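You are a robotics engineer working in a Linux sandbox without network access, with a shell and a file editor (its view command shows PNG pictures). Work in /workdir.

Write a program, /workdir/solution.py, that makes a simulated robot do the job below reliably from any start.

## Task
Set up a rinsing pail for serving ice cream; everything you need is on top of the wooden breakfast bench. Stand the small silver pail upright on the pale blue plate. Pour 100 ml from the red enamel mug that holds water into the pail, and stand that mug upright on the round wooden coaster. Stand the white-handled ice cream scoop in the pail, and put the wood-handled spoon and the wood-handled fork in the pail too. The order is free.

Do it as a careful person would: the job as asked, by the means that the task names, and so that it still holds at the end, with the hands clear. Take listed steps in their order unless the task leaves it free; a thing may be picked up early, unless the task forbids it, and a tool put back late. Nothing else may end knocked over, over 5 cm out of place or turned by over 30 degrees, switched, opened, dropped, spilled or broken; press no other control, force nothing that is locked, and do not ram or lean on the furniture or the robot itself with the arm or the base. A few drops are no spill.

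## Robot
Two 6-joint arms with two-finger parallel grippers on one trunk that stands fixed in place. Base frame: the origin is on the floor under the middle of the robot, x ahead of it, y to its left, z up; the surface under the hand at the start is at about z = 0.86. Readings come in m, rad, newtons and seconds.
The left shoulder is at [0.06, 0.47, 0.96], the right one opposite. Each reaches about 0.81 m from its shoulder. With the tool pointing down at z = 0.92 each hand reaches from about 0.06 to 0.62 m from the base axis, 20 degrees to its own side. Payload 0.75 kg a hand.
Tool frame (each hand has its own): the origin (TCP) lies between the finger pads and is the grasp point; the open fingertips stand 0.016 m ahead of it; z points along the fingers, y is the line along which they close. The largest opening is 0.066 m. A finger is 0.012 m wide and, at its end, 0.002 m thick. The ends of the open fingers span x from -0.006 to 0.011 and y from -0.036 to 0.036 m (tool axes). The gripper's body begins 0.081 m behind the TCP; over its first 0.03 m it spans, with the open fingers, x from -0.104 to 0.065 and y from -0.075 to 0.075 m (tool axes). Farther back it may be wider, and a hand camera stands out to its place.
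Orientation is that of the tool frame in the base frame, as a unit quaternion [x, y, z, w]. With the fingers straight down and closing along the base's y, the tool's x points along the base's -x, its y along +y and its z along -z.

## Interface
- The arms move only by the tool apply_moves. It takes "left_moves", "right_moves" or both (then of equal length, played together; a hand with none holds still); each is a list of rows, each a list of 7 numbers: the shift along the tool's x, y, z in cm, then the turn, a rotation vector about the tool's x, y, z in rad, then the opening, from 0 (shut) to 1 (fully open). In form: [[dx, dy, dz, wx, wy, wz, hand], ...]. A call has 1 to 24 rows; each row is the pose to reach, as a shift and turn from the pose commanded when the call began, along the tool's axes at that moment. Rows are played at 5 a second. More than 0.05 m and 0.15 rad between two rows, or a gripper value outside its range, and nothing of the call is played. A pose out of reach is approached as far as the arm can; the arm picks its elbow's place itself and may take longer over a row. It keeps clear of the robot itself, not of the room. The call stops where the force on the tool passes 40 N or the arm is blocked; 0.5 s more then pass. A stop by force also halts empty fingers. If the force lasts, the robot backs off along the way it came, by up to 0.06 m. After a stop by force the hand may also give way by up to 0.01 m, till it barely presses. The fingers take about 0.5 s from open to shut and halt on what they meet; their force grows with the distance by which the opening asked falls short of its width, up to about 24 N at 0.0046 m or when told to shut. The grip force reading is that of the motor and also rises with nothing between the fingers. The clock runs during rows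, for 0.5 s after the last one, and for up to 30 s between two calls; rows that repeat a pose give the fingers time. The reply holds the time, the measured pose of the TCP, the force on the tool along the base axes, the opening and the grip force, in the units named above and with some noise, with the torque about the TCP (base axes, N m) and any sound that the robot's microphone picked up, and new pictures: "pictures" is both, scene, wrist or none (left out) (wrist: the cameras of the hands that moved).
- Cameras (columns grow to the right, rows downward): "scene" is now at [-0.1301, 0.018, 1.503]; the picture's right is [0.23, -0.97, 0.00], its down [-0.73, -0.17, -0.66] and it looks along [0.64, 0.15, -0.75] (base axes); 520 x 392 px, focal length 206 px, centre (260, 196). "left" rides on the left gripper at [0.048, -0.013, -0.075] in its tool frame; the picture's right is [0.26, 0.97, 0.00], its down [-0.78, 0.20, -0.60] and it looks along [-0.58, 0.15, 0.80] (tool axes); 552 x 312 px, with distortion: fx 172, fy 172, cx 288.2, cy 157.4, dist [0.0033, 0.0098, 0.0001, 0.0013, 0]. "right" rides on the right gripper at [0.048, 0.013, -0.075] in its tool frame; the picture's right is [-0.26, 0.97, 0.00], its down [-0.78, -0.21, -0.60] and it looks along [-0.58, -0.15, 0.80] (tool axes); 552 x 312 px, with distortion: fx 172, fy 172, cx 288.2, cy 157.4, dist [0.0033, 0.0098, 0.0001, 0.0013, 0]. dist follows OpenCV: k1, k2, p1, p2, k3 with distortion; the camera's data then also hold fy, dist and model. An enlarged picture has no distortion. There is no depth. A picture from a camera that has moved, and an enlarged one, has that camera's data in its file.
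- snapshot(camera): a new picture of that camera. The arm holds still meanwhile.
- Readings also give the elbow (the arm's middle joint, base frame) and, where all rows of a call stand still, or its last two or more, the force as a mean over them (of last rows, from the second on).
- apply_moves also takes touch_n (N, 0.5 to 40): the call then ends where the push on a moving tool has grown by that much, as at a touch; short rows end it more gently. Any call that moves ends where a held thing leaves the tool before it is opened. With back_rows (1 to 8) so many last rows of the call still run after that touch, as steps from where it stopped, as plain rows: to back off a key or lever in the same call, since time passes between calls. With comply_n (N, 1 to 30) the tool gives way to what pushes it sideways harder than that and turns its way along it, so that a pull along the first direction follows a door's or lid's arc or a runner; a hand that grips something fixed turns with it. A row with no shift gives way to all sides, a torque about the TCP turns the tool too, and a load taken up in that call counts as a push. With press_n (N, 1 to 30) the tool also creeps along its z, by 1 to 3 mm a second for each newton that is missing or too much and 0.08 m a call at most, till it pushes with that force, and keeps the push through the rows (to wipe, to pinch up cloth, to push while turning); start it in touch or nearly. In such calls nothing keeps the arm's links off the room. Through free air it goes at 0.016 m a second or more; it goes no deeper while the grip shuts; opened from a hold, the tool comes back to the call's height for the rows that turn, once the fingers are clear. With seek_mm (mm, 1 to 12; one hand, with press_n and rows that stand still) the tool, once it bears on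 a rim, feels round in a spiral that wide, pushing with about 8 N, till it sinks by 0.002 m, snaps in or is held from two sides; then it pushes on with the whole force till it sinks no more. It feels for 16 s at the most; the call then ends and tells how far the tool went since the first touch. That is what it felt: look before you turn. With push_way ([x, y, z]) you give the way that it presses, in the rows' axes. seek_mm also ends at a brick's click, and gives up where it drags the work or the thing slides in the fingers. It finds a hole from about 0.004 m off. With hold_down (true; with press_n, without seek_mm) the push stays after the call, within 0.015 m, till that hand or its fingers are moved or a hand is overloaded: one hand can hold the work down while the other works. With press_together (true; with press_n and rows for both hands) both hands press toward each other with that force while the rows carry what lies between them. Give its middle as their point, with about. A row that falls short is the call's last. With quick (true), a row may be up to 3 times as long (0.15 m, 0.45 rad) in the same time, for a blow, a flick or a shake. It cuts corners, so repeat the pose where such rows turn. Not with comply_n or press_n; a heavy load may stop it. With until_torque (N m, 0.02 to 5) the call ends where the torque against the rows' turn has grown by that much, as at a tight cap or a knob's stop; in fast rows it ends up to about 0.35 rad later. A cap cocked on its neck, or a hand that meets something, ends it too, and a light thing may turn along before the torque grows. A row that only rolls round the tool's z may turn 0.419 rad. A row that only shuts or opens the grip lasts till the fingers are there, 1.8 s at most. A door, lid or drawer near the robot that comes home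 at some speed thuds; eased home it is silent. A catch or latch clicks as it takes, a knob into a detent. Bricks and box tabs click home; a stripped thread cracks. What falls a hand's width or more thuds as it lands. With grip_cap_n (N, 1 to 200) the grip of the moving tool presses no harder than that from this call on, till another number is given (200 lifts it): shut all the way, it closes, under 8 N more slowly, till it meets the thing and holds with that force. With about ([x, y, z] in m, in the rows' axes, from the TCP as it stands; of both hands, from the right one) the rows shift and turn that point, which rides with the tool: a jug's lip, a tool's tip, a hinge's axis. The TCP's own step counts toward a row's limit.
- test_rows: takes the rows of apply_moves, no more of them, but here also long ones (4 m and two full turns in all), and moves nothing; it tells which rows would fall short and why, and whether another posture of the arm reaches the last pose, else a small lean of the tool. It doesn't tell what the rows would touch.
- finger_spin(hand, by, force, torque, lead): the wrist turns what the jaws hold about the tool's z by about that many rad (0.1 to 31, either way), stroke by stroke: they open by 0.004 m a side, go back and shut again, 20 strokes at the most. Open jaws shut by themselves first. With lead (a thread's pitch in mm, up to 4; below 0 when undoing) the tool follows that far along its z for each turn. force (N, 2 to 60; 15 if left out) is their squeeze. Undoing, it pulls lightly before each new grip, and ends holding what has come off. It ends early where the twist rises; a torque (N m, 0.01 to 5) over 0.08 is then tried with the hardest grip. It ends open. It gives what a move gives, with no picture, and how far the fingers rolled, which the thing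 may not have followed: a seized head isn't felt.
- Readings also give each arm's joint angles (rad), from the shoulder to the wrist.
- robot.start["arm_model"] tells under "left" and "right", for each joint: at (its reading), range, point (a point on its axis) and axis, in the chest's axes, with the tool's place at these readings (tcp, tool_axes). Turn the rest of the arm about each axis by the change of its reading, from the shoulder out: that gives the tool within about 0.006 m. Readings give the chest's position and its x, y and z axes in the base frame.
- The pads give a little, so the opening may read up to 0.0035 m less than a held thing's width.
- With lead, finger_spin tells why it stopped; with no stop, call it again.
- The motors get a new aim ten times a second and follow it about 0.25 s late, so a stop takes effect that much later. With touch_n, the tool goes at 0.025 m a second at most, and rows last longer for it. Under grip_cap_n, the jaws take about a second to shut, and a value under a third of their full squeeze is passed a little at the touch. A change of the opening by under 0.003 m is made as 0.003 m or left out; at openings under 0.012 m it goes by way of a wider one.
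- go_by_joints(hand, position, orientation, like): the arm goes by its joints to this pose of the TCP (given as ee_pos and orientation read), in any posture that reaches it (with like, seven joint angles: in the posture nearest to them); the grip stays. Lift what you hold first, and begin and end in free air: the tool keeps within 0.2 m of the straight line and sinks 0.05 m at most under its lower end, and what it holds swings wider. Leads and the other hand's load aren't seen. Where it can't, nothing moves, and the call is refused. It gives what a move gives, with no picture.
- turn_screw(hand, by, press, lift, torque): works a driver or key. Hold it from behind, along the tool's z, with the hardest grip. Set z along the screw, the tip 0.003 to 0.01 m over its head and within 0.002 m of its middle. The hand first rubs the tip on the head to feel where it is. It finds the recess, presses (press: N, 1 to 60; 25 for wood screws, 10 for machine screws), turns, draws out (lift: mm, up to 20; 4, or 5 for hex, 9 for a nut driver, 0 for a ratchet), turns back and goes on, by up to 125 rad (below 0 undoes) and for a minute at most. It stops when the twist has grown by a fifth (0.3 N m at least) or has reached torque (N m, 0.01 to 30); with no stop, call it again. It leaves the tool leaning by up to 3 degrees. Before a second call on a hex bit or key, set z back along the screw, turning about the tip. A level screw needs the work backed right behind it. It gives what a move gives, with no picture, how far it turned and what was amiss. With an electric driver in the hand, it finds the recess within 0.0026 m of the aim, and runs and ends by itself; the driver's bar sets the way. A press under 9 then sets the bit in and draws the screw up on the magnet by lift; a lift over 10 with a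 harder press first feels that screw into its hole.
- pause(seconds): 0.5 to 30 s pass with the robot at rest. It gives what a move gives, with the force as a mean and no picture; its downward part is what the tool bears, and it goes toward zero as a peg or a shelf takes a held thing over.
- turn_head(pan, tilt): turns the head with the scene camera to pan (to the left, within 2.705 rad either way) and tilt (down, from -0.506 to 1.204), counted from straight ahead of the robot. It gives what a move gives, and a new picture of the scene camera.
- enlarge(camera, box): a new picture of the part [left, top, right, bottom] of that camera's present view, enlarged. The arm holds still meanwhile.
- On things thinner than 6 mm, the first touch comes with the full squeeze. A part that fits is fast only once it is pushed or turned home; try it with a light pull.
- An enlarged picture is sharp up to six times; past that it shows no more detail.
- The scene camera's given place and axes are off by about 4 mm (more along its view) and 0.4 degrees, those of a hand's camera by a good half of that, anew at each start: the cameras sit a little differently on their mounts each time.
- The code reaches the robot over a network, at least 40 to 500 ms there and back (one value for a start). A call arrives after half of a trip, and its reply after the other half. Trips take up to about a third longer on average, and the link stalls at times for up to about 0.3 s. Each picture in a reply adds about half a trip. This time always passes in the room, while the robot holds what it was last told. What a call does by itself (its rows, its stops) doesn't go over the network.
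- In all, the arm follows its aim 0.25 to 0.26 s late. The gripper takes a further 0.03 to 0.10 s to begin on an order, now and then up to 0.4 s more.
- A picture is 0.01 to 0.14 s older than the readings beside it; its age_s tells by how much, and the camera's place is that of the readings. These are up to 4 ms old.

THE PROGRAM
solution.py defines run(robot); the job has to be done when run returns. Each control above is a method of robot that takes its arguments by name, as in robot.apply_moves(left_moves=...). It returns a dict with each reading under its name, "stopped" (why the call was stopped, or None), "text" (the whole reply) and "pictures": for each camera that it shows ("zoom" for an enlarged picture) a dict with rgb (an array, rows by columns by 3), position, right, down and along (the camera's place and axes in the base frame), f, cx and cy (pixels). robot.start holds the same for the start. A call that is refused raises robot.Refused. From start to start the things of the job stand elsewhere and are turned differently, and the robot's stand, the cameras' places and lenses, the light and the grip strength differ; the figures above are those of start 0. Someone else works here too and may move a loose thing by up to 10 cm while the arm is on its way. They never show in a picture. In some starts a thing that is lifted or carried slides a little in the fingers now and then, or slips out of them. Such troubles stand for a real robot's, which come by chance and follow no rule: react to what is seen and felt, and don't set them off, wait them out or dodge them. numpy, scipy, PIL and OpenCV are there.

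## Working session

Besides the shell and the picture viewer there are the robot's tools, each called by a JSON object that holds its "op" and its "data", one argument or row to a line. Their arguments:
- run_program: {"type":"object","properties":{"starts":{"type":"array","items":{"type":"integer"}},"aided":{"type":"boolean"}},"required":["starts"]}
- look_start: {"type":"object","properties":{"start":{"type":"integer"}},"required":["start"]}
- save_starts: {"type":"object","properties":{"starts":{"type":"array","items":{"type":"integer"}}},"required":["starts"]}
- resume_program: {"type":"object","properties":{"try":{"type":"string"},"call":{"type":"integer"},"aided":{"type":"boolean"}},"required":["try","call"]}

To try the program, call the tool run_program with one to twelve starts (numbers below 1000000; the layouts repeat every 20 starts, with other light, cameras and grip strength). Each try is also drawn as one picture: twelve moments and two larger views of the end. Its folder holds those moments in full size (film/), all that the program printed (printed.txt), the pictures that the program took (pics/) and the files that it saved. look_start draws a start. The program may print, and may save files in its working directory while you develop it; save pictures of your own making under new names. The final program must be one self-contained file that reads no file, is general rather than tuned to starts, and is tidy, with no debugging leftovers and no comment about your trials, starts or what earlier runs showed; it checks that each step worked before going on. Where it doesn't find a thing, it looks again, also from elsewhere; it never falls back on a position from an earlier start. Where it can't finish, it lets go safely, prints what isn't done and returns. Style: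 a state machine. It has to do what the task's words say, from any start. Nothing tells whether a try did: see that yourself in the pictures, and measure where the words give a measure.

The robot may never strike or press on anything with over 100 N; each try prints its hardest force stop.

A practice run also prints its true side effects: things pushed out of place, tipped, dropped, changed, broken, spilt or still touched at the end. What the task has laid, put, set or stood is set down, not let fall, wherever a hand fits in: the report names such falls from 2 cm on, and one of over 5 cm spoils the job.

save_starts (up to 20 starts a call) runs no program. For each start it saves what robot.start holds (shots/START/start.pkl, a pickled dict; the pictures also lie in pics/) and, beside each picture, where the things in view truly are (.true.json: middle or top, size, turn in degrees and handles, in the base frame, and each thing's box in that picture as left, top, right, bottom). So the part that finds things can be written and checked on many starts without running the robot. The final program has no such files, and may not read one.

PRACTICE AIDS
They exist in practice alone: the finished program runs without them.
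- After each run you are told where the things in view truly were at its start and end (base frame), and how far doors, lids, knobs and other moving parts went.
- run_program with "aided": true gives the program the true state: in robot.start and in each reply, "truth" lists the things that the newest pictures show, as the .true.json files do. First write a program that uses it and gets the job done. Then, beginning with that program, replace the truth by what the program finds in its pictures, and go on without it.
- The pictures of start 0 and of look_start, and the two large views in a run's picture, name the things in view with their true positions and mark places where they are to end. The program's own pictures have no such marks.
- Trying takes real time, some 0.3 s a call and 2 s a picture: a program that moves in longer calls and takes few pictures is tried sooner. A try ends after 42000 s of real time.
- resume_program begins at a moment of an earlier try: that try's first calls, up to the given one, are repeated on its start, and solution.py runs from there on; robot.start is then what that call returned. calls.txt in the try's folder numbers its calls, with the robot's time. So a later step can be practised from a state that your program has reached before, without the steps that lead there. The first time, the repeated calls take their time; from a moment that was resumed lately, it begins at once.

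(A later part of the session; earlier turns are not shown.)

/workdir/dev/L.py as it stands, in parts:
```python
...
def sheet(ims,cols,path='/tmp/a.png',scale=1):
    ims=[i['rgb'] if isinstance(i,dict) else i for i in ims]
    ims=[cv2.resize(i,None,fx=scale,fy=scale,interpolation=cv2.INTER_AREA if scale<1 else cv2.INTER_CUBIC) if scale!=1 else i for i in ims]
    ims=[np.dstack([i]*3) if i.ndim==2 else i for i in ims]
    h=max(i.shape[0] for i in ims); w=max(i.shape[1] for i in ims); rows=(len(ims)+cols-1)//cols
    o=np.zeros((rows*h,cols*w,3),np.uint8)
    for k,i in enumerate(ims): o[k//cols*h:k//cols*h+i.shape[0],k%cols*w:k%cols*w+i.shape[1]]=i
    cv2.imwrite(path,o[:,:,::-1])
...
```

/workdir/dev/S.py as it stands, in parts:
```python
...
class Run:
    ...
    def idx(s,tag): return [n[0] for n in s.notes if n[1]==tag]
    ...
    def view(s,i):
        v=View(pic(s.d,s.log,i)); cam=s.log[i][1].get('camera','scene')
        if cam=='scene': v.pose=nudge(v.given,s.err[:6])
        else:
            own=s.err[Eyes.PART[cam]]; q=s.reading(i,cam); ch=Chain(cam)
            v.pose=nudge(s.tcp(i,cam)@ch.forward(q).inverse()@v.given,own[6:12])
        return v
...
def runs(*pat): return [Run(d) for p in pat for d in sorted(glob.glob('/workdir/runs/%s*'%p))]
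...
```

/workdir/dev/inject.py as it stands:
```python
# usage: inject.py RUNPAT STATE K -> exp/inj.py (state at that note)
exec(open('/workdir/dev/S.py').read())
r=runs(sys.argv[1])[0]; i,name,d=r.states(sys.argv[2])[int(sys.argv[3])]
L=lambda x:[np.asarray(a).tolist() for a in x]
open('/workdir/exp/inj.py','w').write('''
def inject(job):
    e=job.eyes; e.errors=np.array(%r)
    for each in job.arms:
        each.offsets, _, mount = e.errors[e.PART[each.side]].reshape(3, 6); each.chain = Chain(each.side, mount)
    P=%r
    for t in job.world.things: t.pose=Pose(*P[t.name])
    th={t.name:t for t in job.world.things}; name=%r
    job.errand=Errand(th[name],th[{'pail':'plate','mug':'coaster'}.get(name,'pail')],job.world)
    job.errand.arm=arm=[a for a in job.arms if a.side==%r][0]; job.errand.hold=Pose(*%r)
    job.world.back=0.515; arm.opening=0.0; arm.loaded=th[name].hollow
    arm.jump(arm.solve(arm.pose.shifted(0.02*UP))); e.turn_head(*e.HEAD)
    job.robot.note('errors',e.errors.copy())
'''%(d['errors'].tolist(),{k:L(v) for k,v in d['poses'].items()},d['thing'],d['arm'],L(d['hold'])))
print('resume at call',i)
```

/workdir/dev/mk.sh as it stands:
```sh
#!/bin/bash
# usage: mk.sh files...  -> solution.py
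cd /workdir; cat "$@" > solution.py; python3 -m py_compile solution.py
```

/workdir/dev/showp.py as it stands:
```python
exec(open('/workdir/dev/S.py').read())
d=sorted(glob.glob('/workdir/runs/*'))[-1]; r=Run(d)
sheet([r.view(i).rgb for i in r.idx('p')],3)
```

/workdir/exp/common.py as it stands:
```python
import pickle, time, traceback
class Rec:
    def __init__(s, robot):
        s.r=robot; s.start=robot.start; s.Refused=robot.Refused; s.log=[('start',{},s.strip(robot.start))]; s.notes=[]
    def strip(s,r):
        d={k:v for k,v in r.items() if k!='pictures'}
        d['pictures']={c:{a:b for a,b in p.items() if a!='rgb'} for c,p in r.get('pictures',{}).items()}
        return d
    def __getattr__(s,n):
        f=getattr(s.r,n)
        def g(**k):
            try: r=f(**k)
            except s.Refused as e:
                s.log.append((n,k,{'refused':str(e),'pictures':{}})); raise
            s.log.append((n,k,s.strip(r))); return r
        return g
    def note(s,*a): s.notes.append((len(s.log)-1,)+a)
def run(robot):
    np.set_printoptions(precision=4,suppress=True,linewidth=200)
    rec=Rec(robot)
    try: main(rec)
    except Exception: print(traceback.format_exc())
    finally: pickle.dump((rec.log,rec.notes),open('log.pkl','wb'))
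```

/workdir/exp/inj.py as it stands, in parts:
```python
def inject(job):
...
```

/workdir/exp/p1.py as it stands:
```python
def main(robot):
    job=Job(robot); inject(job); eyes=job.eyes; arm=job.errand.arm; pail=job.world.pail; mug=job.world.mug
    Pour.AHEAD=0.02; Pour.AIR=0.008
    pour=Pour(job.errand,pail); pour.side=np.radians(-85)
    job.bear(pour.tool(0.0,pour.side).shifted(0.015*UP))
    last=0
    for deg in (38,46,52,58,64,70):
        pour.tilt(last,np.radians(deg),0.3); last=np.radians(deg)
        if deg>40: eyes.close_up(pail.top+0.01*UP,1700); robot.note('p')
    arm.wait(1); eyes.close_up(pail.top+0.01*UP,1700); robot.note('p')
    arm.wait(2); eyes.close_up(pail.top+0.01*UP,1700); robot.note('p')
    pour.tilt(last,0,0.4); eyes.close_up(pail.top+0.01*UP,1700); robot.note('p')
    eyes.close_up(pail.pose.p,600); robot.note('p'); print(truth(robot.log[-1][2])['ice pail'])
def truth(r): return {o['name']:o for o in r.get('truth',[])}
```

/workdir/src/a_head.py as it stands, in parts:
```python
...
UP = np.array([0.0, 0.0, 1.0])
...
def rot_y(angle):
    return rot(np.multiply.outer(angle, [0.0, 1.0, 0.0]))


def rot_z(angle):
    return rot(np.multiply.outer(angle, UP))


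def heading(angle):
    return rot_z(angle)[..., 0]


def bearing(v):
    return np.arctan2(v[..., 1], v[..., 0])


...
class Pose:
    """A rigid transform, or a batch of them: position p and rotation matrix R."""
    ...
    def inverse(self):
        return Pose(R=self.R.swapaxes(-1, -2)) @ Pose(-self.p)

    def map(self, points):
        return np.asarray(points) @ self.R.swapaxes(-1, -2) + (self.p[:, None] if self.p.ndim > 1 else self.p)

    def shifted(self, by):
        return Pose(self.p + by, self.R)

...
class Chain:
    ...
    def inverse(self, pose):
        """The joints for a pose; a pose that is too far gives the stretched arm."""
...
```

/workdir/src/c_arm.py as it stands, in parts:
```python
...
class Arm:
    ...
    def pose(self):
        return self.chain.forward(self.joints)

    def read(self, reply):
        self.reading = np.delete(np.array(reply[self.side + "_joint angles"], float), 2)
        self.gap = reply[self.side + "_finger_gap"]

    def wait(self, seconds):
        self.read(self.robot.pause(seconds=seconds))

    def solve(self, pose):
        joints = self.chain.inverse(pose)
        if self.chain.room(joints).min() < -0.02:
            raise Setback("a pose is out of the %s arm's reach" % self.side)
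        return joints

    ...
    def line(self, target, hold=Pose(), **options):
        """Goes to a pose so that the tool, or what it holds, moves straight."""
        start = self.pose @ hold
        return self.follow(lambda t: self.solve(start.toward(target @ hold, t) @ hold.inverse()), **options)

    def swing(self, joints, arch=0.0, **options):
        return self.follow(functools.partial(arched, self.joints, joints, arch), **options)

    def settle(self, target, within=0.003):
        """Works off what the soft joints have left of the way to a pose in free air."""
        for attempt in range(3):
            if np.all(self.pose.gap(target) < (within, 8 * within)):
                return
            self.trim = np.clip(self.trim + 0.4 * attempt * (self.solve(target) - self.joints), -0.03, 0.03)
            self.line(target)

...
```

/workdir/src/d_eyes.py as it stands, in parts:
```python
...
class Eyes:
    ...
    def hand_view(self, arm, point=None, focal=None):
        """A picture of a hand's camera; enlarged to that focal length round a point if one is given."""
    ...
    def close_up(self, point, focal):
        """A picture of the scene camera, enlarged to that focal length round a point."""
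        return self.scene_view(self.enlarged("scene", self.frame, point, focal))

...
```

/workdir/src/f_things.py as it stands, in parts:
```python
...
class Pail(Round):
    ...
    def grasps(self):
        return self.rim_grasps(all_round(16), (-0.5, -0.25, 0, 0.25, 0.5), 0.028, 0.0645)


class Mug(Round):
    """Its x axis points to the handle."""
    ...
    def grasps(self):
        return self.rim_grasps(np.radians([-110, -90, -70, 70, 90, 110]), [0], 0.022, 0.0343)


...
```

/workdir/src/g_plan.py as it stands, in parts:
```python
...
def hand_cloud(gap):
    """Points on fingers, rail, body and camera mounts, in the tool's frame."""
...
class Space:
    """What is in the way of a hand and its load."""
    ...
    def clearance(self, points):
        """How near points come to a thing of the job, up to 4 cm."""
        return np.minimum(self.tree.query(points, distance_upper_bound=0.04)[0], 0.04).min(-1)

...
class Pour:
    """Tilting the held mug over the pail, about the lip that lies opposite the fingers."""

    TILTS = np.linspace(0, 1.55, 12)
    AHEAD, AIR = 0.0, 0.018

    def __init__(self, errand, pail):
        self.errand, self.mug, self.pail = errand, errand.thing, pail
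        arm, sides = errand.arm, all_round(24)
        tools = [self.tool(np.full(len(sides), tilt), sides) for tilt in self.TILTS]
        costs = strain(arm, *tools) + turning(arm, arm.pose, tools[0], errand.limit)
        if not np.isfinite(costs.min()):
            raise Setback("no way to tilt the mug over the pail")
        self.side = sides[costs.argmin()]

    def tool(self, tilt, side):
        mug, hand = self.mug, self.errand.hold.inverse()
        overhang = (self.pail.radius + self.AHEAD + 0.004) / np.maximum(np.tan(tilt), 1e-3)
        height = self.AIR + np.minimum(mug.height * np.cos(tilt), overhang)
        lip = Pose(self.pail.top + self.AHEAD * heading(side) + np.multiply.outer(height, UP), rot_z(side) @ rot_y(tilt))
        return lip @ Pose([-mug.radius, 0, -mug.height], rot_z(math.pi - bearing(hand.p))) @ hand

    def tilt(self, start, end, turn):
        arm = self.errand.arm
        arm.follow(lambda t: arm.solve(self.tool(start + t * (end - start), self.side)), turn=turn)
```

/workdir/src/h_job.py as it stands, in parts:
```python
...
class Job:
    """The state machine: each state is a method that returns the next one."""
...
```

{"op": "resume_program", "data": {
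  "try": "007_start0",
  "call": 103,
  "aided": true
}}

```text
start 0: the program ran to its end; ended at 187 s after 5 calls; force stops 0; side effects: camp mug is still touched; picture: runs/008_start0/film.png
truly, at the start (base frame, m): ice pail middle [0.43, -0.03, 0.91], turned 90.0 degrees; dessert plate middle [0.39, 0.15, 0.866], turned 90.0 degrees; enamel camping mug middle [0.422, 0.351, 0.897], turned 81.0 degrees; birch coaster middle [0.424, 0.48, 0.864], turned 97.0 degrees; ice cream scoop middle [0.29, 0.451, 0.873], turned -113.0 degrees; wood-handled spoon middle [0.294, -0.073, 0.864], turned 62.0 degrees; wood-handled fork middle [0.33, -0.209, 0.864], turned 77.0 degrees; enamel water jug middle [0.573, -0.43, 0.945], turned -150.0 degrees; halved orange middle [0.558, 0.205, 0.892], turned 170.0 degrees; halved orange middle [0.558, 0.295, 0.892], turned -150.0 degrees; batter jug middle [0.583, -0.668, 0.92], turned -110.0 degrees; stoneware mug middle [0.561, 0.025, 0.905], turned -120.0 degrees; ground coffee jar middle [0.57, -0.23, 0.903], turned -90.0 degrees; small cutting board middle [0.6, 0.25, 0.867], turned 90.0 degrees
truly, at the end (base frame, m): ice pail middle [0.398, 0.151, 0.923], turned 84.0 degrees; dessert plate middle [0.39, 0.15, 0.866], turned 90.0 degrees; enamel camping mug middle [0.412, 0.175, 1.034], turned 24.0 degrees; birch coaster middle [0.424, 0.48, 0.864], turned 97.0 degrees; ice cream scoop middle [0.29, 0.451, 0.873], turned -113.0 degrees; wood-handled spoon middle [0.294, -0.073, 0.864], turned 62.0 degrees; wood-handled fork middle [0.33, -0.209, 0.864], turned 77.0 degrees; halved orange middle [0.558, 0.205, 0.892], turned 170.0 degrees; halved orange middle [0.558, 0.295, 0.892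], turned -150.0 degrees; small cutting board middle [0.6, 0.25, 0.867], turned 90.0 degrees; stoneware mug middle [0.561, 0.025, 0.905], turned -120.0 degrees; halved orange middle [0.643, 0.205, 0.892], turned 90.0 degrees; halved orange middle [0.643, 0.295, 0.892], turned 130.0 degrees; walnut middle [0.538, 0.432, 0.881], turned 130.0 degrees; walnut middle [0.568, 0.416, 0.881], turned -20.0 degrees; walnut middle [0.566, 0.451, 0.881], turned 80.0 degrees
Traceback (most recent call last):
  File "solution.py", line 1238, in run
    try: main(rec)
         ~~~~^^^^^
  File "solution.py", line 1261, in main
    pour.tilt(last,np.radians(deg),0.3); last=np.radians(deg)
    ~~~~~~~~~^^^^^^^^^^^^^^^^^^^^^^^^^^
  File "solution.py", line 1023, in tilt
    arm.follow(lambda t: arm.solve(self.tool(start + t * (end - start), self.side)), turn=turn)
    ~~~~~~~~~~^^^^^^^^^^^^^^^^^^^^^^^^^^^^^^^^^^^^^^^^^^^^^^^^^^^^^^^^^^^^^^^^^^^^^^^^^^^^^^^^^
  File "solution.py", line 320, in follow
    poses = self.chain.forward(curve(times))
                               ~~~~~^^^^^^^
  File "solution.py", line 1023, in <lambda>
    arm.follow(lambda t: arm.solve(self.tool(start + t * (end - start), self.side)), turn=turn)
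                         ~~~~~~~~~^^^^^^^^^^^^^^^^^^^^^^^^^^^^^^^^^^^^^^^^^^^^^^^^^
  File "solution.py", line 276, in solve
    raise Setback("a pose is out of the %s arm's reach" % self.side)
<run_path>.Setback: a pose is out of the left arm's reach
```

```bash
cd /workdir && ls runs | tail -2; python3 dev/showp.py
```

```text
007_start0
008_start0Traceback (most recent call last):
  File "/workdir/dev/showp.py", line 3, in <module>
    sheet([r.view(i).rgb for i in r.idx('p')],3)
    ~~~~~^^^^^^^^^^^^^^^^^^^^^^^^^^^^^^^^^^^^^^^
  File "/workdir/dev/L.py", line 17, in sheet
    h=max(i.shape[0] for i in ims); w=max(i.shape[1] for i in ims); rows=(len(ims)+cols-1)//cols
ValueError: max() iterable argument is empty
```

View /tmp/a.png

```text
The path /tmp/a.png does not exist. Please provide a valid path.
```

```bash
cd /workdir && sed -i 's/pour.side=np.radians(-85)/pour.side=np.radians(92)/' exp/p1.py && dev/mk.sh src/*.py exp/common.py exp/inj.py exp/p1.py
```

```text
(no output)
```

{"op": "resume_program", "data": {
  "try": "007_start0",
  "call": 103,
  "aided": true
}}

```text
start 0: the program ran to its end; ended at 182 s after 3 calls; force stops 0; side effects: camp mug is still touched; picture: runs/009_start0/film.png
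truly, at the start (base frame, m): ice pail middle [0.43, -0.03, 0.91], turned 90.0 degrees; dessert plate middle [0.39, 0.15, 0.866], turned 90.0 degrees; enamel camping mug middle [0.422, 0.351, 0.897], turned 81.0 degrees; birch coaster middle [0.424, 0.48, 0.864], turned 97.0 degrees; ice cream scoop middle [0.29, 0.451, 0.873], turned -113.0 degrees; wood-handled spoon middle [0.294, -0.073, 0.864], turned 62.0 degrees; wood-handled fork middle [0.33, -0.209, 0.864], turned 77.0 degrees; enamel water jug middle [0.573, -0.43, 0.945], turned -150.0 degrees; halved orange middle [0.558, 0.205, 0.892], turned 170.0 degrees; halved orange middle [0.558, 0.295, 0.892], turned -150.0 degrees; batter jug middle [0.583, -0.668, 0.92], turned -110.0 degrees; stoneware mug middle [0.561, 0.025, 0.905], turned -120.0 degrees; ground coffee jar middle [0.57, -0.23, 0.903], turned -90.0 degrees; small cutting board middle [0.6, 0.25, 0.867], turned 90.0 degrees
truly, at the end (base frame, m): ice pail middle [0.398, 0.151, 0.923], turned 84.0 degrees; dessert plate middle [0.39, 0.15, 0.866], turned 90.0 degrees; enamel camping mug middle [0.418, 0.353, 1.037], turned 78.0 degrees; birch coaster middle [0.424, 0.48, 0.864], turned 97.0 degrees; ice cream scoop middle [0.29, 0.451, 0.873], turned -113.0 degrees; wood-handled spoon middle [0.294, -0.073, 0.864], turned 62.0 degrees; wood-handled fork middle [0.33, -0.209, 0.864], turned 77.0 degrees; halved orange middle [0.558, 0.295, 0.892], turned -150.0 degrees; halved orange middle [0.558, 0.205, 0.892], turned 170.0 degrees; nut dish middle [0.585, 0.46, 0.872], turned 90.0 degrees; small cutting board middle [0.6, 0.25, 0.867], turned 90.0 degrees; walnut middle [0.629, 0.416, 0.881], turned 90.0 degrees; halved orange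 middle [0.643, 0.295, 0.892], turned 130.0 degrees; halved orange middle [0.643, 0.205, 0.892], turned 90.0 degrees; stoneware mug middle [0.561, 0.025, 0.905], turned -120.0 degrees
truly, parts that move: breakfast bench second top drawer slides from 0 (shut) to 710 (open) mm: 0 at the start, 0 to 0 on the way, 0 at the end
Traceback (most recent call last):
  File "solution.py", line 1238, in run
    try: main(rec)
         ~~~~^^^^^
  File "solution.py", line 1258, in main
    job.bear(pour.tool(0.0,pour.side).shifted(0.015*UP))
    ~~~~~~~~^^^^^^^^^^^^^^^^^^^^^^^^^^^^^^^^^^^^^^^^^^^^
  File "solution.py", line 1159, in bear
    arm.line(last @ hold.inverse(), hold, speed=0.08, turn=0.4)
    ~~~~~~~~^^^^^^^^^^^^^^^^^^^^^^^^^^^^^^^^^^^^^^^^^^^^^^^^^^^
  File "solution.py", line 339, in line
    return self.follow(lambda t: self.solve(start.toward(target @ hold, t) @ hold.inverse()), **options)
           ~~~~~~~~~~~^^^^^^^^^^^^^^^^^^^^^^^^^^^^^^^^^^^^^^^^^^^^^^^^^^^^^^^^^^^^^^^^^^^^^^^^^^^^^^^^^^
  File "solution.py", line 320, in follow
    poses = self.chain.forward(curve(times))
                               ~~~~~^^^^^^^
  File "solution.py", line 339, in <lambda>
    return self.follow(lambda t: self.solve(start.toward(target @ hold, t) @ hold.inverse()), **options)
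                                 ~~~~~~~~~~^^^^^^^^^^^^^^^^^^^^^^^^^^^^^^^^^^^^^^^^^^^^^^^^^
  File "solution.py", line 276, in solve
    raise Setback("a pose is out of the %s arm's reach" % self.side)
<run_path>.Setback: a pose is out of the left arm's reach
```

```bash
cd /workdir && python3 dev/showp.py
```

```text
Traceback (most recent call last):
  File "/workdir/dev/showp.py", line 3, in <module>
    sheet([r.view(i).rgb for i in r.idx('p')],3)
    ~~~~~^^^^^^^^^^^^^^^^^^^^^^^^^^^^^^^^^^^^^^^
  File "/workdir/dev/L.py", line 17, in sheet
    h=max(i.shape[0] for i in ims); w=max(i.shape[1] for i in ims); rows=(len(ims)+cols-1)//cols
ValueError: max() iterable argument is empty
```

View /tmp/a.png

```text
The path /tmp/a.png does not exist. Please provide a valid path.
```

```bash
cd /workdir && sed -i 's/    job.bear(pour.tool(0.0,pour.side).shifted(0.015\*UP))/    arm.line(arm.pose.shifted(0.1*UP),speed=0.07); arm.swing(arm.solve(pour.tool(0.0,pour.side).shifted(0.015*UP)),speed=0.08)/' exp/p1.py && dev/mk.sh src/*.py exp/common.py exp/inj.py exp/p1.py
```

```text
(no output)
```

{"op": "resume_program", "data": {
  "try": "007_start0",
  "call": 103,
  "aided": true
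}}

```text
start 0: the program ran to its end; ended at 200 s after 10 calls; force stops 0; side effects: camp mug tipped; camp mug is still touched; picture: runs/010_start0/film.png
truly, at the start (base frame, m): ice pail middle [0.43, -0.03, 0.91], turned 90.0 degrees; dessert plate middle [0.39, 0.15, 0.866], turned 90.0 degrees; enamel camping mug middle [0.422, 0.351, 0.897], turned 81.0 degrees; birch coaster middle [0.424, 0.48, 0.864], turned 97.0 degrees; ice cream scoop middle [0.29, 0.451, 0.873], turned -113.0 degrees; wood-handled spoon middle [0.294, -0.073, 0.864], turned 62.0 degrees; wood-handled fork middle [0.33, -0.209, 0.864], turned 77.0 degrees; enamel water jug middle [0.573, -0.43, 0.945], turned -150.0 degrees; halved orange middle [0.558, 0.205, 0.892], turned 170.0 degrees; halved orange middle [0.558, 0.295, 0.892], turned -150.0 degrees; batter jug middle [0.583, -0.668, 0.92], turned -110.0 degrees; stoneware mug middle [0.561, 0.025, 0.905], turned -120.0 degrees; ground coffee jar middle [0.57, -0.23, 0.903], turned -90.0 degrees; small cutting board middle [0.6, 0.25, 0.867], turned 90.0 degrees
truly, at the end (base frame, m): ice pail middle [0.398, 0.151, 0.923], turned 84.0 degrees; dessert plate middle [0.39, 0.15, 0.866], turned 90.0 degrees; enamel camping mug middle [0.388, 0.118, 1.036], turned -166.0 degrees; birch coaster middle [0.424, 0.48, 0.864], turned 97.0 degrees; ice cream scoop middle [0.29, 0.451, 0.873], turned -113.0 degrees; wood-handled spoon middle [0.294, -0.073, 0.864], turned 62.0 degrees; wood-handled fork middle [0.33, -0.209, 0.864], turned 77.0 degrees; stoneware mug middle [0.561, 0.025, 0.905], turned -120.0 degrees; halved orange middle [0.558, 0.205, 0.892], turned 170.0 degrees; halved orange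 middle [0.558, 0.295, 0.892], turned -150.0 degrees; small cutting board middle [0.6, 0.25, 0.867], turned 90.0 degrees; halved orange middle [0.643, 0.205, 0.892], turned 90.0 degrees; coffee bean jar middle [0.57, -0.1, 0.903], turned -90.0 degrees; halved orange middle [0.643, 0.295, 0.892], turned 130.0 degrees; walnut middle [0.568, 0.416, 0.881], turned -20.0 degrees; walnut middle [0.538, 0.432, 0.881], turned 130.0 degrees
truly, parts that move: breakfast bench second top drawer slides from 0 (shut) to 710 (open) mm: 0 at the start, 0 to 0 on the way, 0 at the end
Traceback (most recent call last):
  File "solution.py", line 1238, in run
    try: main(rec)
         ~~~~^^^^^
  File "solution.py", line 1261, in main
    pour.tilt(last,np.radians(deg),0.3); last=np.radians(deg)
    ~~~~~~~~~^^^^^^^^^^^^^^^^^^^^^^^^^^
  File "solution.py", line 1023, in tilt
    arm.follow(lambda t: arm.solve(self.tool(start + t * (end - start), self.side)), turn=turn)
    ~~~~~~~~~~^^^^^^^^^^^^^^^^^^^^^^^^^^^^^^^^^^^^^^^^^^^^^^^^^^^^^^^^^^^^^^^^^^^^^^^^^^^^^^^^^
  File "solution.py", line 320, in follow
    poses = self.chain.forward(curve(times))
                               ~~~~~^^^^^^^
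  File "solution.py", line 1023, in <lambda>
    arm.follow(lambda t: arm.solve(self.tool(start + t * (end - start), self.side)), turn=turn)
                         ~~~~~~~~~^^^^^^^^^^^^^^^^^^^^^^^^^^^^^^^^^^^^^^^^^^^^^^^^^
  File "solution.py", line 276, in solve
    raise Setback("a pose is out of the %s arm's reach" % self.side)
<run_path>.Setback: a pose is out of the left arm's reach
```

```bash
cd /workdir && python3 dev/showp.py
```

```text
(no output)
```

View /tmp/a.png

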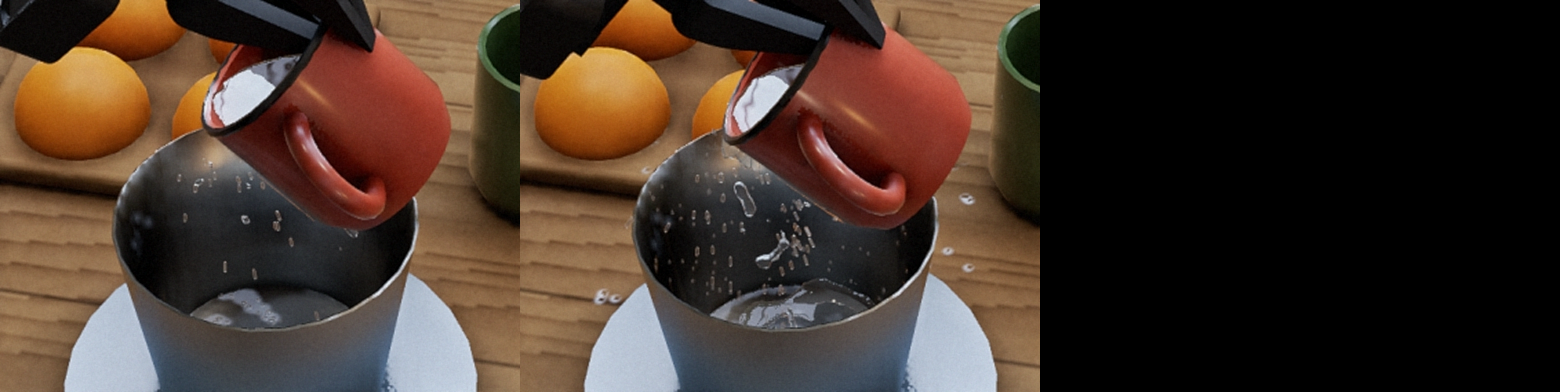

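```bash
cd /workdir && cat > /tmp/t.py <<'EOF'
exec(open('/workdir/dev/S.py').read())
pail=Pail(); pail.pose=Pose([0,0,1]); mug=Mug(); mug.pose=Pose(); sp=Space([pail],9)
for gi in (0,2,4):
  g=mug.grasps()[gi]
  cloud=np.r_[mug.cloud,g.map(hand_cloud(0.004))]
  for deg in (0,20,35,45,55,65,75,85):
    best=None
    for off in np.arange(-0.03,0.03,0.002):
        hs=np.arange(0.1,-0.02,-0.002)
        P=Pose(pail.top+np.c_[0*hs+off,0*hs,hs],rot_y(np.radians(deg)))@Pose([0,0,-0.0375],rot_z(math.pi-bearing(g.p)))
        h=hs[np.argmax(sp.clearance(P.map(cloud))<0.018)]
        if best is None or h+0.1*abs(off)<best[0]+0.1*abs(best[1]): best=h,off
        if abs(off)<1e-6: h0=h
    th=np.radians(deg); print(gi,deg,'centre h %.3f off %.3f (h at 0: %.3f) lip h %.3f ahead %.3f'%(*best,h0,best[0]+0.0375*np.cos(th)-0.036*np.sin(th),best[1]+0.0375*np.sin(th)+0.036*np.cos(th)))
EOF
python3 /tmp/t.py
```

```text
0 0 centre h 0.030 off 0.000 (h at 0: 0.030) lip h 0.067 ahead 0.036
0 20 centre h 0.036 off 0.000 (h at 0: 0.036) lip h 0.059 ahead 0.047
0 35 centre h 0.038 off -0.010 (h at 0: 0.040) lip h 0.048 ahead 0.041
0 45 centre h 0.040 off 0.000 (h at 0: 0.040) lip h 0.041 ahead 0.052
0 55 centre h 0.042 off 0.000 (h at 0: 0.042) lip h 0.034 ahead 0.051
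0 65 centre h 0.042 off 0.000 (h at 0: 0.042) lip h 0.025 ahead 0.049
0 75 centre h 0.042 off 0.000 (h at 0: 0.042) lip h 0.017 ahead 0.046
0 85 centre h 0.042 off 0.000 (h at 0: 0.042) lip h 0.009 ahead 0.040
2 0 centre h 0.030 off 0.000 (h at 0: 0.030) lip h 0.067 ahead 0.036
2 20 centre h 0.030 off 0.000 (h at 0: 0.030) lip h 0.053 ahead 0.047
2 35 centre h 0.028 off 0.000 (h at 0: 0.028) lip h 0.038 ahead 0.051
2 45 centre h 0.026 off 0.000 (h at 0: 0.026) lip h 0.027 ahead 0.052
2 55 centre h 0.024 off 0.000 (h at 0: 0.024) lip h 0.016 ahead 0.051
2 65 centre h 0.022 off 0.000 (h at 0: 0.022) lip h 0.005 ahead 0.049
2 75 centre h 0.022 off 0.000 (h at 0: 0.022) lip h -0.003 ahead 0.046
2 85 centre h 0.022 off 0.000 (h at 0: 0.022) lip h -0.011 ahead 0.040
4 0 centre h 0.030 off 0.000 (h at 0: 0.030) lip h 0.067 ahead 0.036
4 20 centre h 0.022 off 0.004 (h at 0: 0.024) lip h 0.045 ahead 0.051
4 35 centre h 0.016 off 0.002 (h at 0: 0.022) lip h 0.026 ahead 0.053
4 45 centre h 0.012 off 0.004 (h at 0: 0.022) lip h 0.013 ahead 0.056
4 55 centre h 0.020 off 0.002 (h at 0: 0.022) lip h 0.012 ahead 0.053
4 65 centre h 0.022 off 0.000 (h at 0: 0.022) lip h 0.005 ahead 0.049
4 75 centre h 0.022 off 0.000 (h at 0: 0.022) lip h -0.003 ahead 0.046
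4 85 centre h 0.022 off 0.000 (h at 0: 0.022) lip h -0.011 ahead 0.040
```

```bash
cd /workdir && python3 - <<'EOF'
s=open('src/g_plan.py').read()
i=s.index('    def tool(self, tilt, side):'); j=s.index('    def tilt(self, start')
s=s[:i]+'''    def tool(self, tilt, side):
        hand, height = self.errand.hold.inverse(), np.interp(tilt, (0.0, 0.6), (0.065, self.HEIGHT))
        middle = Pose(self.pail.top - self.SETBACK * heading(side) + np.multiply.outer(height, UP), rot_z(side) @ rot_y(tilt))
        return middle @ Pose(-UP * self.mug.height / 2, rot_z(math.pi - bearing(hand.p))) @ hand

'''+s[j:]
s=s.replace("AHEAD, AIR = 0.0, 0.018","SETBACK, HEIGHT = 0.014, 0.038")
open('src/g_plan.py','w').write(s)
s=open('src/f_things.py').read()
s=s.replace("[-110, -90, -70, 70, 90, 110]","[-90, -70, 70, 90]")
open('src/f_things.py','w').write(s)
EOF
cat > exp/p1.py <<'EOF'
RATE=0.12
def main(robot):
    job=Job(robot); inject(job); eyes=job.eyes; arm=job.errand.arm; pail=job.world.pail; mug=job.world.mug
    pour=Pour(job.errand,pail)
    arm.line(arm.pose.shifted(0.1*UP),speed=0.07); arm.swing(arm.solve(pour.tool(0.0,pour.side)),speed=0.08)
    first,last=np.radians([37,71])
    pour.tilt(0,first,0.3); pour.tilt(first,last,RATE); arm.wait(2)
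    eyes.hand_view(arm); robot.note('p');  print(truth(robot.log[-1][2])['enamel camping mug'])
    pour.tilt(last,0,0.4)
    eyes.close_up(pail.pose.p,600); robot.note('p'); print(truth(robot.log[-1][2])['ice pail'])
    eyes.close_up(pail.pose.p+0.04*UP,1300); robot.note('p')
def truth(r): return {o['name']:o for o in r.get('truth',[])}
EOF
dev/mk.sh src/*.py exp/common.py exp/inj.py exp/p1.py
```

```text
(no output)
```

{"op": "resume_program", "data": {
  "try": "007_start0",
  "call": 103,
  "aided": true
}}

```text
start 0: the program ran to its end; ended at 207 s after 13 calls; force stops 0; side effects: camp mug is still touched; picture: runs/011_start0/film.png
truly, at the start (base frame, m): ice pail middle [0.43, -0.03, 0.91], turned 90.0 degrees; dessert plate middle [0.39, 0.15, 0.866], turned 90.0 degrees; enamel camping mug middle [0.422, 0.351, 0.897], turned 81.0 degrees; birch coaster middle [0.424, 0.48, 0.864], turned 97.0 degrees; ice cream scoop middle [0.29, 0.451, 0.873], turned -113.0 degrees; wood-handled spoon middle [0.294, -0.073, 0.864], turned 62.0 degrees; wood-handled fork middle [0.33, -0.209, 0.864], turned 77.0 degrees; enamel water jug middle [0.573, -0.43, 0.945], turned -150.0 degrees; halved orange middle [0.558, 0.205, 0.892], turned 170.0 degrees; halved orange middle [0.558, 0.295, 0.892], turned -150.0 degrees; batter jug middle [0.583, -0.668, 0.92], turned -110.0 degrees; stoneware mug middle [0.561, 0.025, 0.905], turned -120.0 degrees; ground coffee jar middle [0.57, -0.23, 0.903], turned -90.0 degrees; small cutting board middle [0.6, 0.25, 0.867], turned 90.0 degrees
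truly, at the end (base frame, m): ice pail middle [0.398, 0.151, 0.923], turned 84.0 degrees; dessert plate middle [0.39, 0.15, 0.866], turned 90.0 degrees; enamel camping mug middle [0.424, 0.149, 1.039], turned -40.0 degrees; birch coaster middle [0.424, 0.48, 0.864], turned 97.0 degrees; ice cream scoop middle [0.29, 0.451, 0.873], turned -113.0 degrees; wood-handled spoon middle [0.294, -0.073, 0.864], turned 62.0 degrees; wood-handled fork middle [0.33, -0.209, 0.864], turned 77.0 degrees; halved orange middle [0.558, 0.295, 0.892], turned -150.0 degrees; stoneware mug middle [0.561, 0.025, 0.905], turned -120.0 degrees; small cutting board middle [0.6, 0.25, 0.867], turned 90.0 degrees; halved orange middle [0.643, 0.295, 0.892], turned 130.0 degrees; walnut middle [0.568, 0.416, 0.881], turned -20.0 degrees; walnut middle [0.538, 0.432, 0.881], turned 130.0 degrees; coffee bean jar middle [0.57, -0.1, 0.903], turned -90.0 degrees; walnut middle [0.629, 0.416, 0.881], turned 90.0 degrees; nut dish middle [0.585, 0.46, 0.872], turned 90.0 degrees
truly, parts that move: breakfast bench second top drawer slides from 0 (shut) to 710 (open) mm: 0 at the start, 0 to 0 on the way, 0 at the end
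{'name': 'enamel camping mug', 'centre': [0.419, 0.147, 1.014], 'size': [0.111, 0.072, 0.075], 'yaw': -53.0, 'tilt': 70, 'foot_top_z': [0.952, 1.076], 'handles': [[0.445, 0.109, 1.03]]}
{'name': 'ice pail', 'centre': [0.398, 0.151, 0.923], 'size': [0.136, 0.129, 0.1], 'yaw': 84.0, 'tilt': 0, 'foot_top_z': [0.873, 0.973]}
```

```bash
cd /workdir && sed -i 's/^RATE=0.12/RATE=0.4/' exp/p1.py && dev/mk.sh src/*.py exp/common.py exp/inj.py exp/p1.py
```

```text
(no output)
```

{"op": "resume_program", "data": {
  "try": "007_start0",
  "call": 103,
  "aided": true
}}

```text
start 0: the program ran to its end; ended at 202 s after 12 calls; force stops 0; side effects: camp mug is still touched; picture: runs/012_start0/film.png
truly, at the start (base frame, m): ice pail middle [0.43, -0.03, 0.91], turned 90.0 degrees; dessert plate middle [0.39, 0.15, 0.866], turned 90.0 degrees; enamel camping mug middle [0.422, 0.351, 0.897], turned 81.0 degrees; birch coaster middle [0.424, 0.48, 0.864], turned 97.0 degrees; ice cream scoop middle [0.29, 0.451, 0.873], turned -113.0 degrees; wood-handled spoon middle [0.294, -0.073, 0.864], turned 62.0 degrees; wood-handled fork middle [0.33, -0.209, 0.864], turned 77.0 degrees; enamel water jug middle [0.573, -0.43, 0.945], turned -150.0 degrees; halved orange middle [0.558, 0.205, 0.892], turned 170.0 degrees; halved orange middle [0.558, 0.295, 0.892], turned -150.0 degrees; batter jug middle [0.583, -0.668, 0.92], turned -110.0 degrees; stoneware mug middle [0.561, 0.025, 0.905], turned -120.0 degrees; ground coffee jar middle [0.57, -0.23, 0.903], turned -90.0 degrees; small cutting board middle [0.6, 0.25, 0.867], turned 90.0 degrees
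truly, at the end (base frame, m): ice pail middle [0.398, 0.151, 0.923], turned 84.0 degrees; dessert plate middle [0.39, 0.15, 0.866], turned 90.0 degrees; enamel camping mug middle [0.424, 0.149, 1.039], turned -41.0 degrees; birch coaster middle [0.424, 0.48, 0.864], turned 97.0 degrees; ice cream scoop middle [0.29, 0.451, 0.873], turned -113.0 degrees; wood-handled spoon middle [0.294, -0.073, 0.864], turned 62.0 degrees; wood-handled fork middle [0.33, -0.209, 0.864], turned 77.0 degrees; halved orange middle [0.558, 0.295, 0.892], turned -150.0 degrees; stoneware mug middle [0.561, 0.025, 0.905], turned -120.0 degrees; small cutting board middle [0.6, 0.25, 0.867], turned 90.0 degrees; halved orange middle [0.643, 0.295, 0.892], turned 130.0 degrees; walnut middle [0.568, 0.416, 0.881], turned -20.0 degrees; walnut middle [0.538, 0.432, 0.881], turned 130.0 degrees; coffee bean jar middle [0.57, -0.1, 0.903], turned -90.0 degrees; walnut middle [0.629, 0.416, 0.881], turned 90.0 degrees; nut dish middle [0.585, 0.46, 0.872], turned 90.0 degrees
truly, parts that move: breakfast bench second top drawer slides from 0 (shut) to 710 (open) mm: 0 at the start, 0 to 0 on the way, 0 at the end
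{'name': 'enamel camping mug', 'centre': [0.418, 0.147, 1.015], 'size': [0.111, 0.072, 0.075], 'yaw': -53.0, 'tilt': 70, 'foot_top_z': [0.953, 1.077], 'handles': [[0.445, 0.109, 1.031]]}
{'name': 'ice pail', 'centre': [0.398, 0.151, 0.923], 'size': [0.136, 0.129, 0.1], 'yaw': 84.0, 'tilt': 0, 'foot_top_z': [0.873, 0.973]}
```

```bash
cd /workdir && cat > dev/showp.py <<'EOF'
exec(open('/workdir/dev/S.py').read())
sheet([r.view(i).rgb for r in runs(*sys.argv[1:]) for i in r.idx('p')],3)
EOF
python3 dev/showp.py 011 012
```

```text
(no output)
```

View /tmp/a.png

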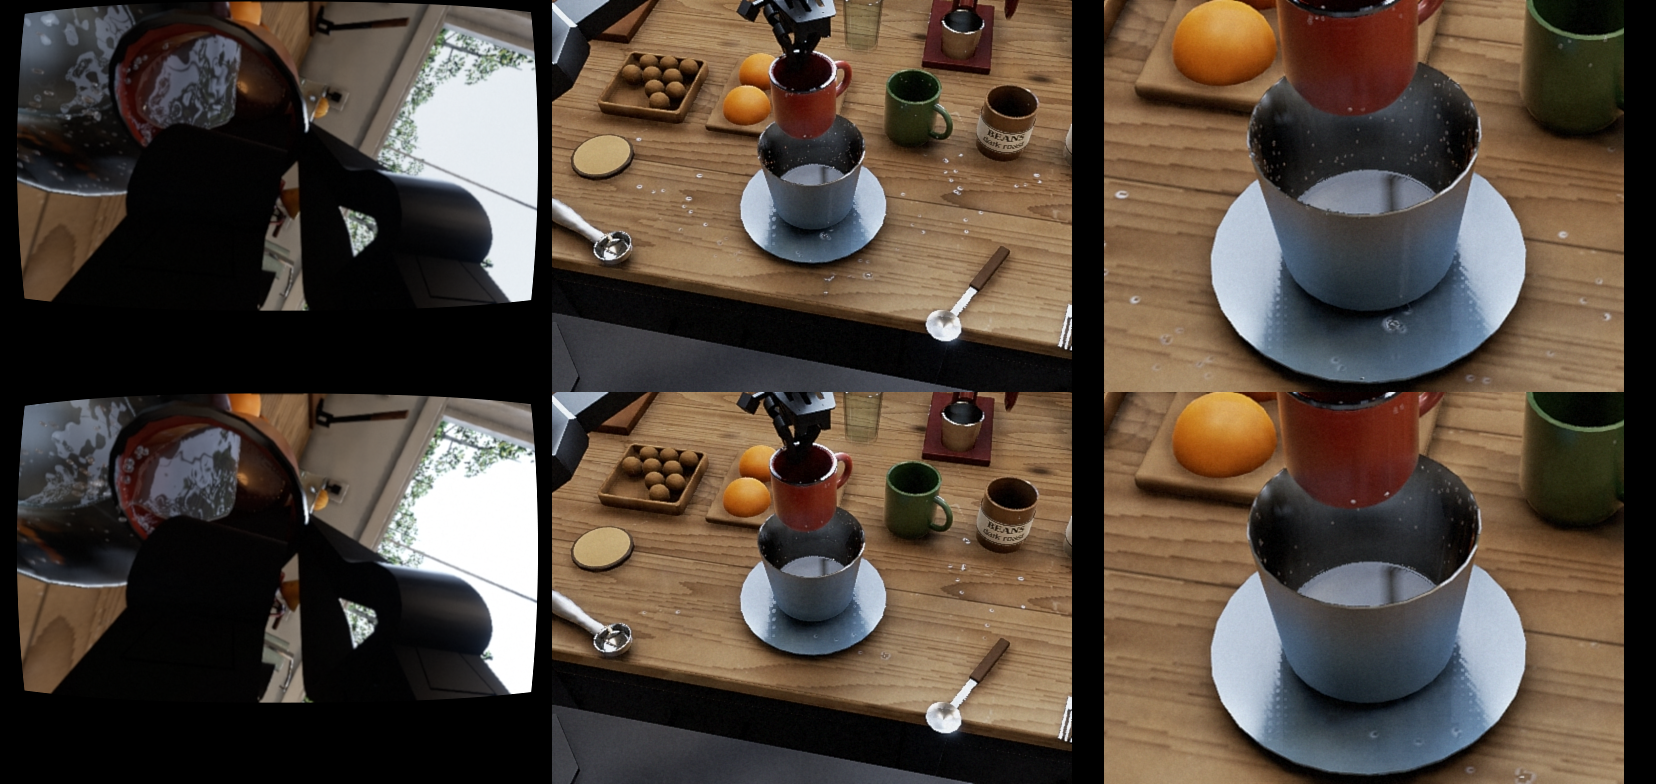

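```bash
cd /workdir
cat > exp/p1.py <<'EOF'
RATE=0.35
def main(robot):
    job=Job(robot); inject(job); eyes=job.eyes; arm=job.errand.arm; pail=job.world.pail; mug=job.world.mug; hold=job.errand.hold
    pour=Pour(job.errand,pail); home=pour.tool(0.0,pour.side)
    def measure():
        arm.wait(1.5); eyes.hand_view(arm,(arm.pose@hold).map(0.075*UP)+0.012*arm.pose.R[:,0],330); robot.note('H')
        arm.line(home.shifted([-0.16,-0.08,0]),speed=0.07); arm.line(home.shifted([-0.17,-0.09,-0.08]),speed=0.07); arm.wait(2.5)
        eyes.close_up((arm.pose@hold).map(0.07*UP),2000); robot.note('S')
        arm.line(home.shifted([-0.16,-0.08,0]),speed=0.07); arm.line(home.shifted([0,0.12,0]),speed=0.07)
        eyes.close_up(pail.pose.p+0.075*UP,2000); robot.note('P')
        arm.line(home,speed=0.07); arm.settle(home)
    arm.line(arm.pose.shifted(0.1*UP),speed=0.07); arm.swing(arm.solve(home),speed=0.08); measure()
    first=np.radians(37)
    for last in np.radians([52,60,67,72,76,80]):
        pour.tilt(0,first,0.3); pour.tilt(first,last,RATE); arm.wait(2)
        eyes.hand_view(arm); robot.note('T')
        pour.tilt(last,0,0.4); measure(); first=last-0.1
EOF
dev/mk.sh src/*.py exp/common.py exp/inj.py exp/p1.py
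```

```text
(no output)
```

{"op": "resume_program", "data": {
  "try": "007_start0",
  "call": 103,
  "aided": true
}}

```text
start 0: the program ran to its end; ended at 441 s after 124 calls; force stops 0; side effects: camp mug is still touched; picture: runs/013_start0/film.png
truly, at the start (base frame, m): ice pail middle [0.43, -0.03, 0.91], turned 90.0 degrees; dessert plate middle [0.39, 0.15, 0.866], turned 90.0 degrees; enamel camping mug middle [0.422, 0.351, 0.897], turned 81.0 degrees; birch coaster middle [0.424, 0.48, 0.864], turned 97.0 degrees; ice cream scoop middle [0.29, 0.451, 0.873], turned -113.0 degrees; wood-handled spoon middle [0.294, -0.073, 0.864], turned 62.0 degrees; wood-handled fork middle [0.33, -0.209, 0.864], turned 77.0 degrees; enamel water jug middle [0.573, -0.43, 0.945], turned -150.0 degrees; halved orange middle [0.558, 0.205, 0.892], turned 170.0 degrees; halved orange middle [0.558, 0.295, 0.892], turned -150.0 degrees; batter jug middle [0.583, -0.668, 0.92], turned -110.0 degrees; stoneware mug middle [0.561, 0.025, 0.905], turned -120.0 degrees; ground coffee jar middle [0.57, -0.23, 0.903], turned -90.0 degrees; small cutting board middle [0.6, 0.25, 0.867], turned 90.0 degrees
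truly, at the end (base frame, m): ice pail middle [0.398, 0.151, 0.923], turned 84.0 degrees; dessert plate middle [0.39, 0.15, 0.866], turned 90.0 degrees; enamel camping mug middle [0.425, 0.15, 1.038], turned -40.0 degrees; birch coaster middle [0.424, 0.48, 0.864], turned 97.0 degrees; ice cream scoop middle [0.29, 0.451, 0.873], turned -113.0 degrees; wood-handled spoon middle [0.294, -0.073, 0.864], turned 62.0 degrees; wood-handled fork middle [0.33, -0.209, 0.864], turned 77.0 degrees; halved orange middle [0.558, 0.205, 0.892], turned 170.0 degrees; halved orange middle [0.558, 0.295, 0.892], turned -150.0 degrees; stoneware mug middle [0.561, 0.025, 0.905], turned -120.0 degrees; small cutting board middle [0.6, 0.25, 0.867], turned 90.0 degrees; halved orange middle [0.643, 0.205, 0.892], turned 90.0 degrees; halved orange middle [0.643, 0.295, 0.892], turned 130.0 degrees; walnut middle [0.568, 0.416, 0.881], turned -20.0 degrees; walnut middle [0.538, 0.432, 0.881], turned 130.0 degrees; coffee bean jar middle [0.57, -0.1, 0.903], turned -90.0 degrees
truly, parts that move: breakfast bench second top drawer slides from 0 (shut) to 710 (open) mm: 0 at the start, 0 to 0 on the way, 0 at the end
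```

```bash
cd /workdir && cat > /tmp/t.py <<'EOF'
exec(open('/workdir/dev/S.py').read())
r=runs('013')[0]
sheet([r.view(r.idx(t)[k]).rgb for k in (0,3,5,6) for t in 'HSP'],3)
EOF
python3 /tmp/t.py
```

```text
(no output)
```

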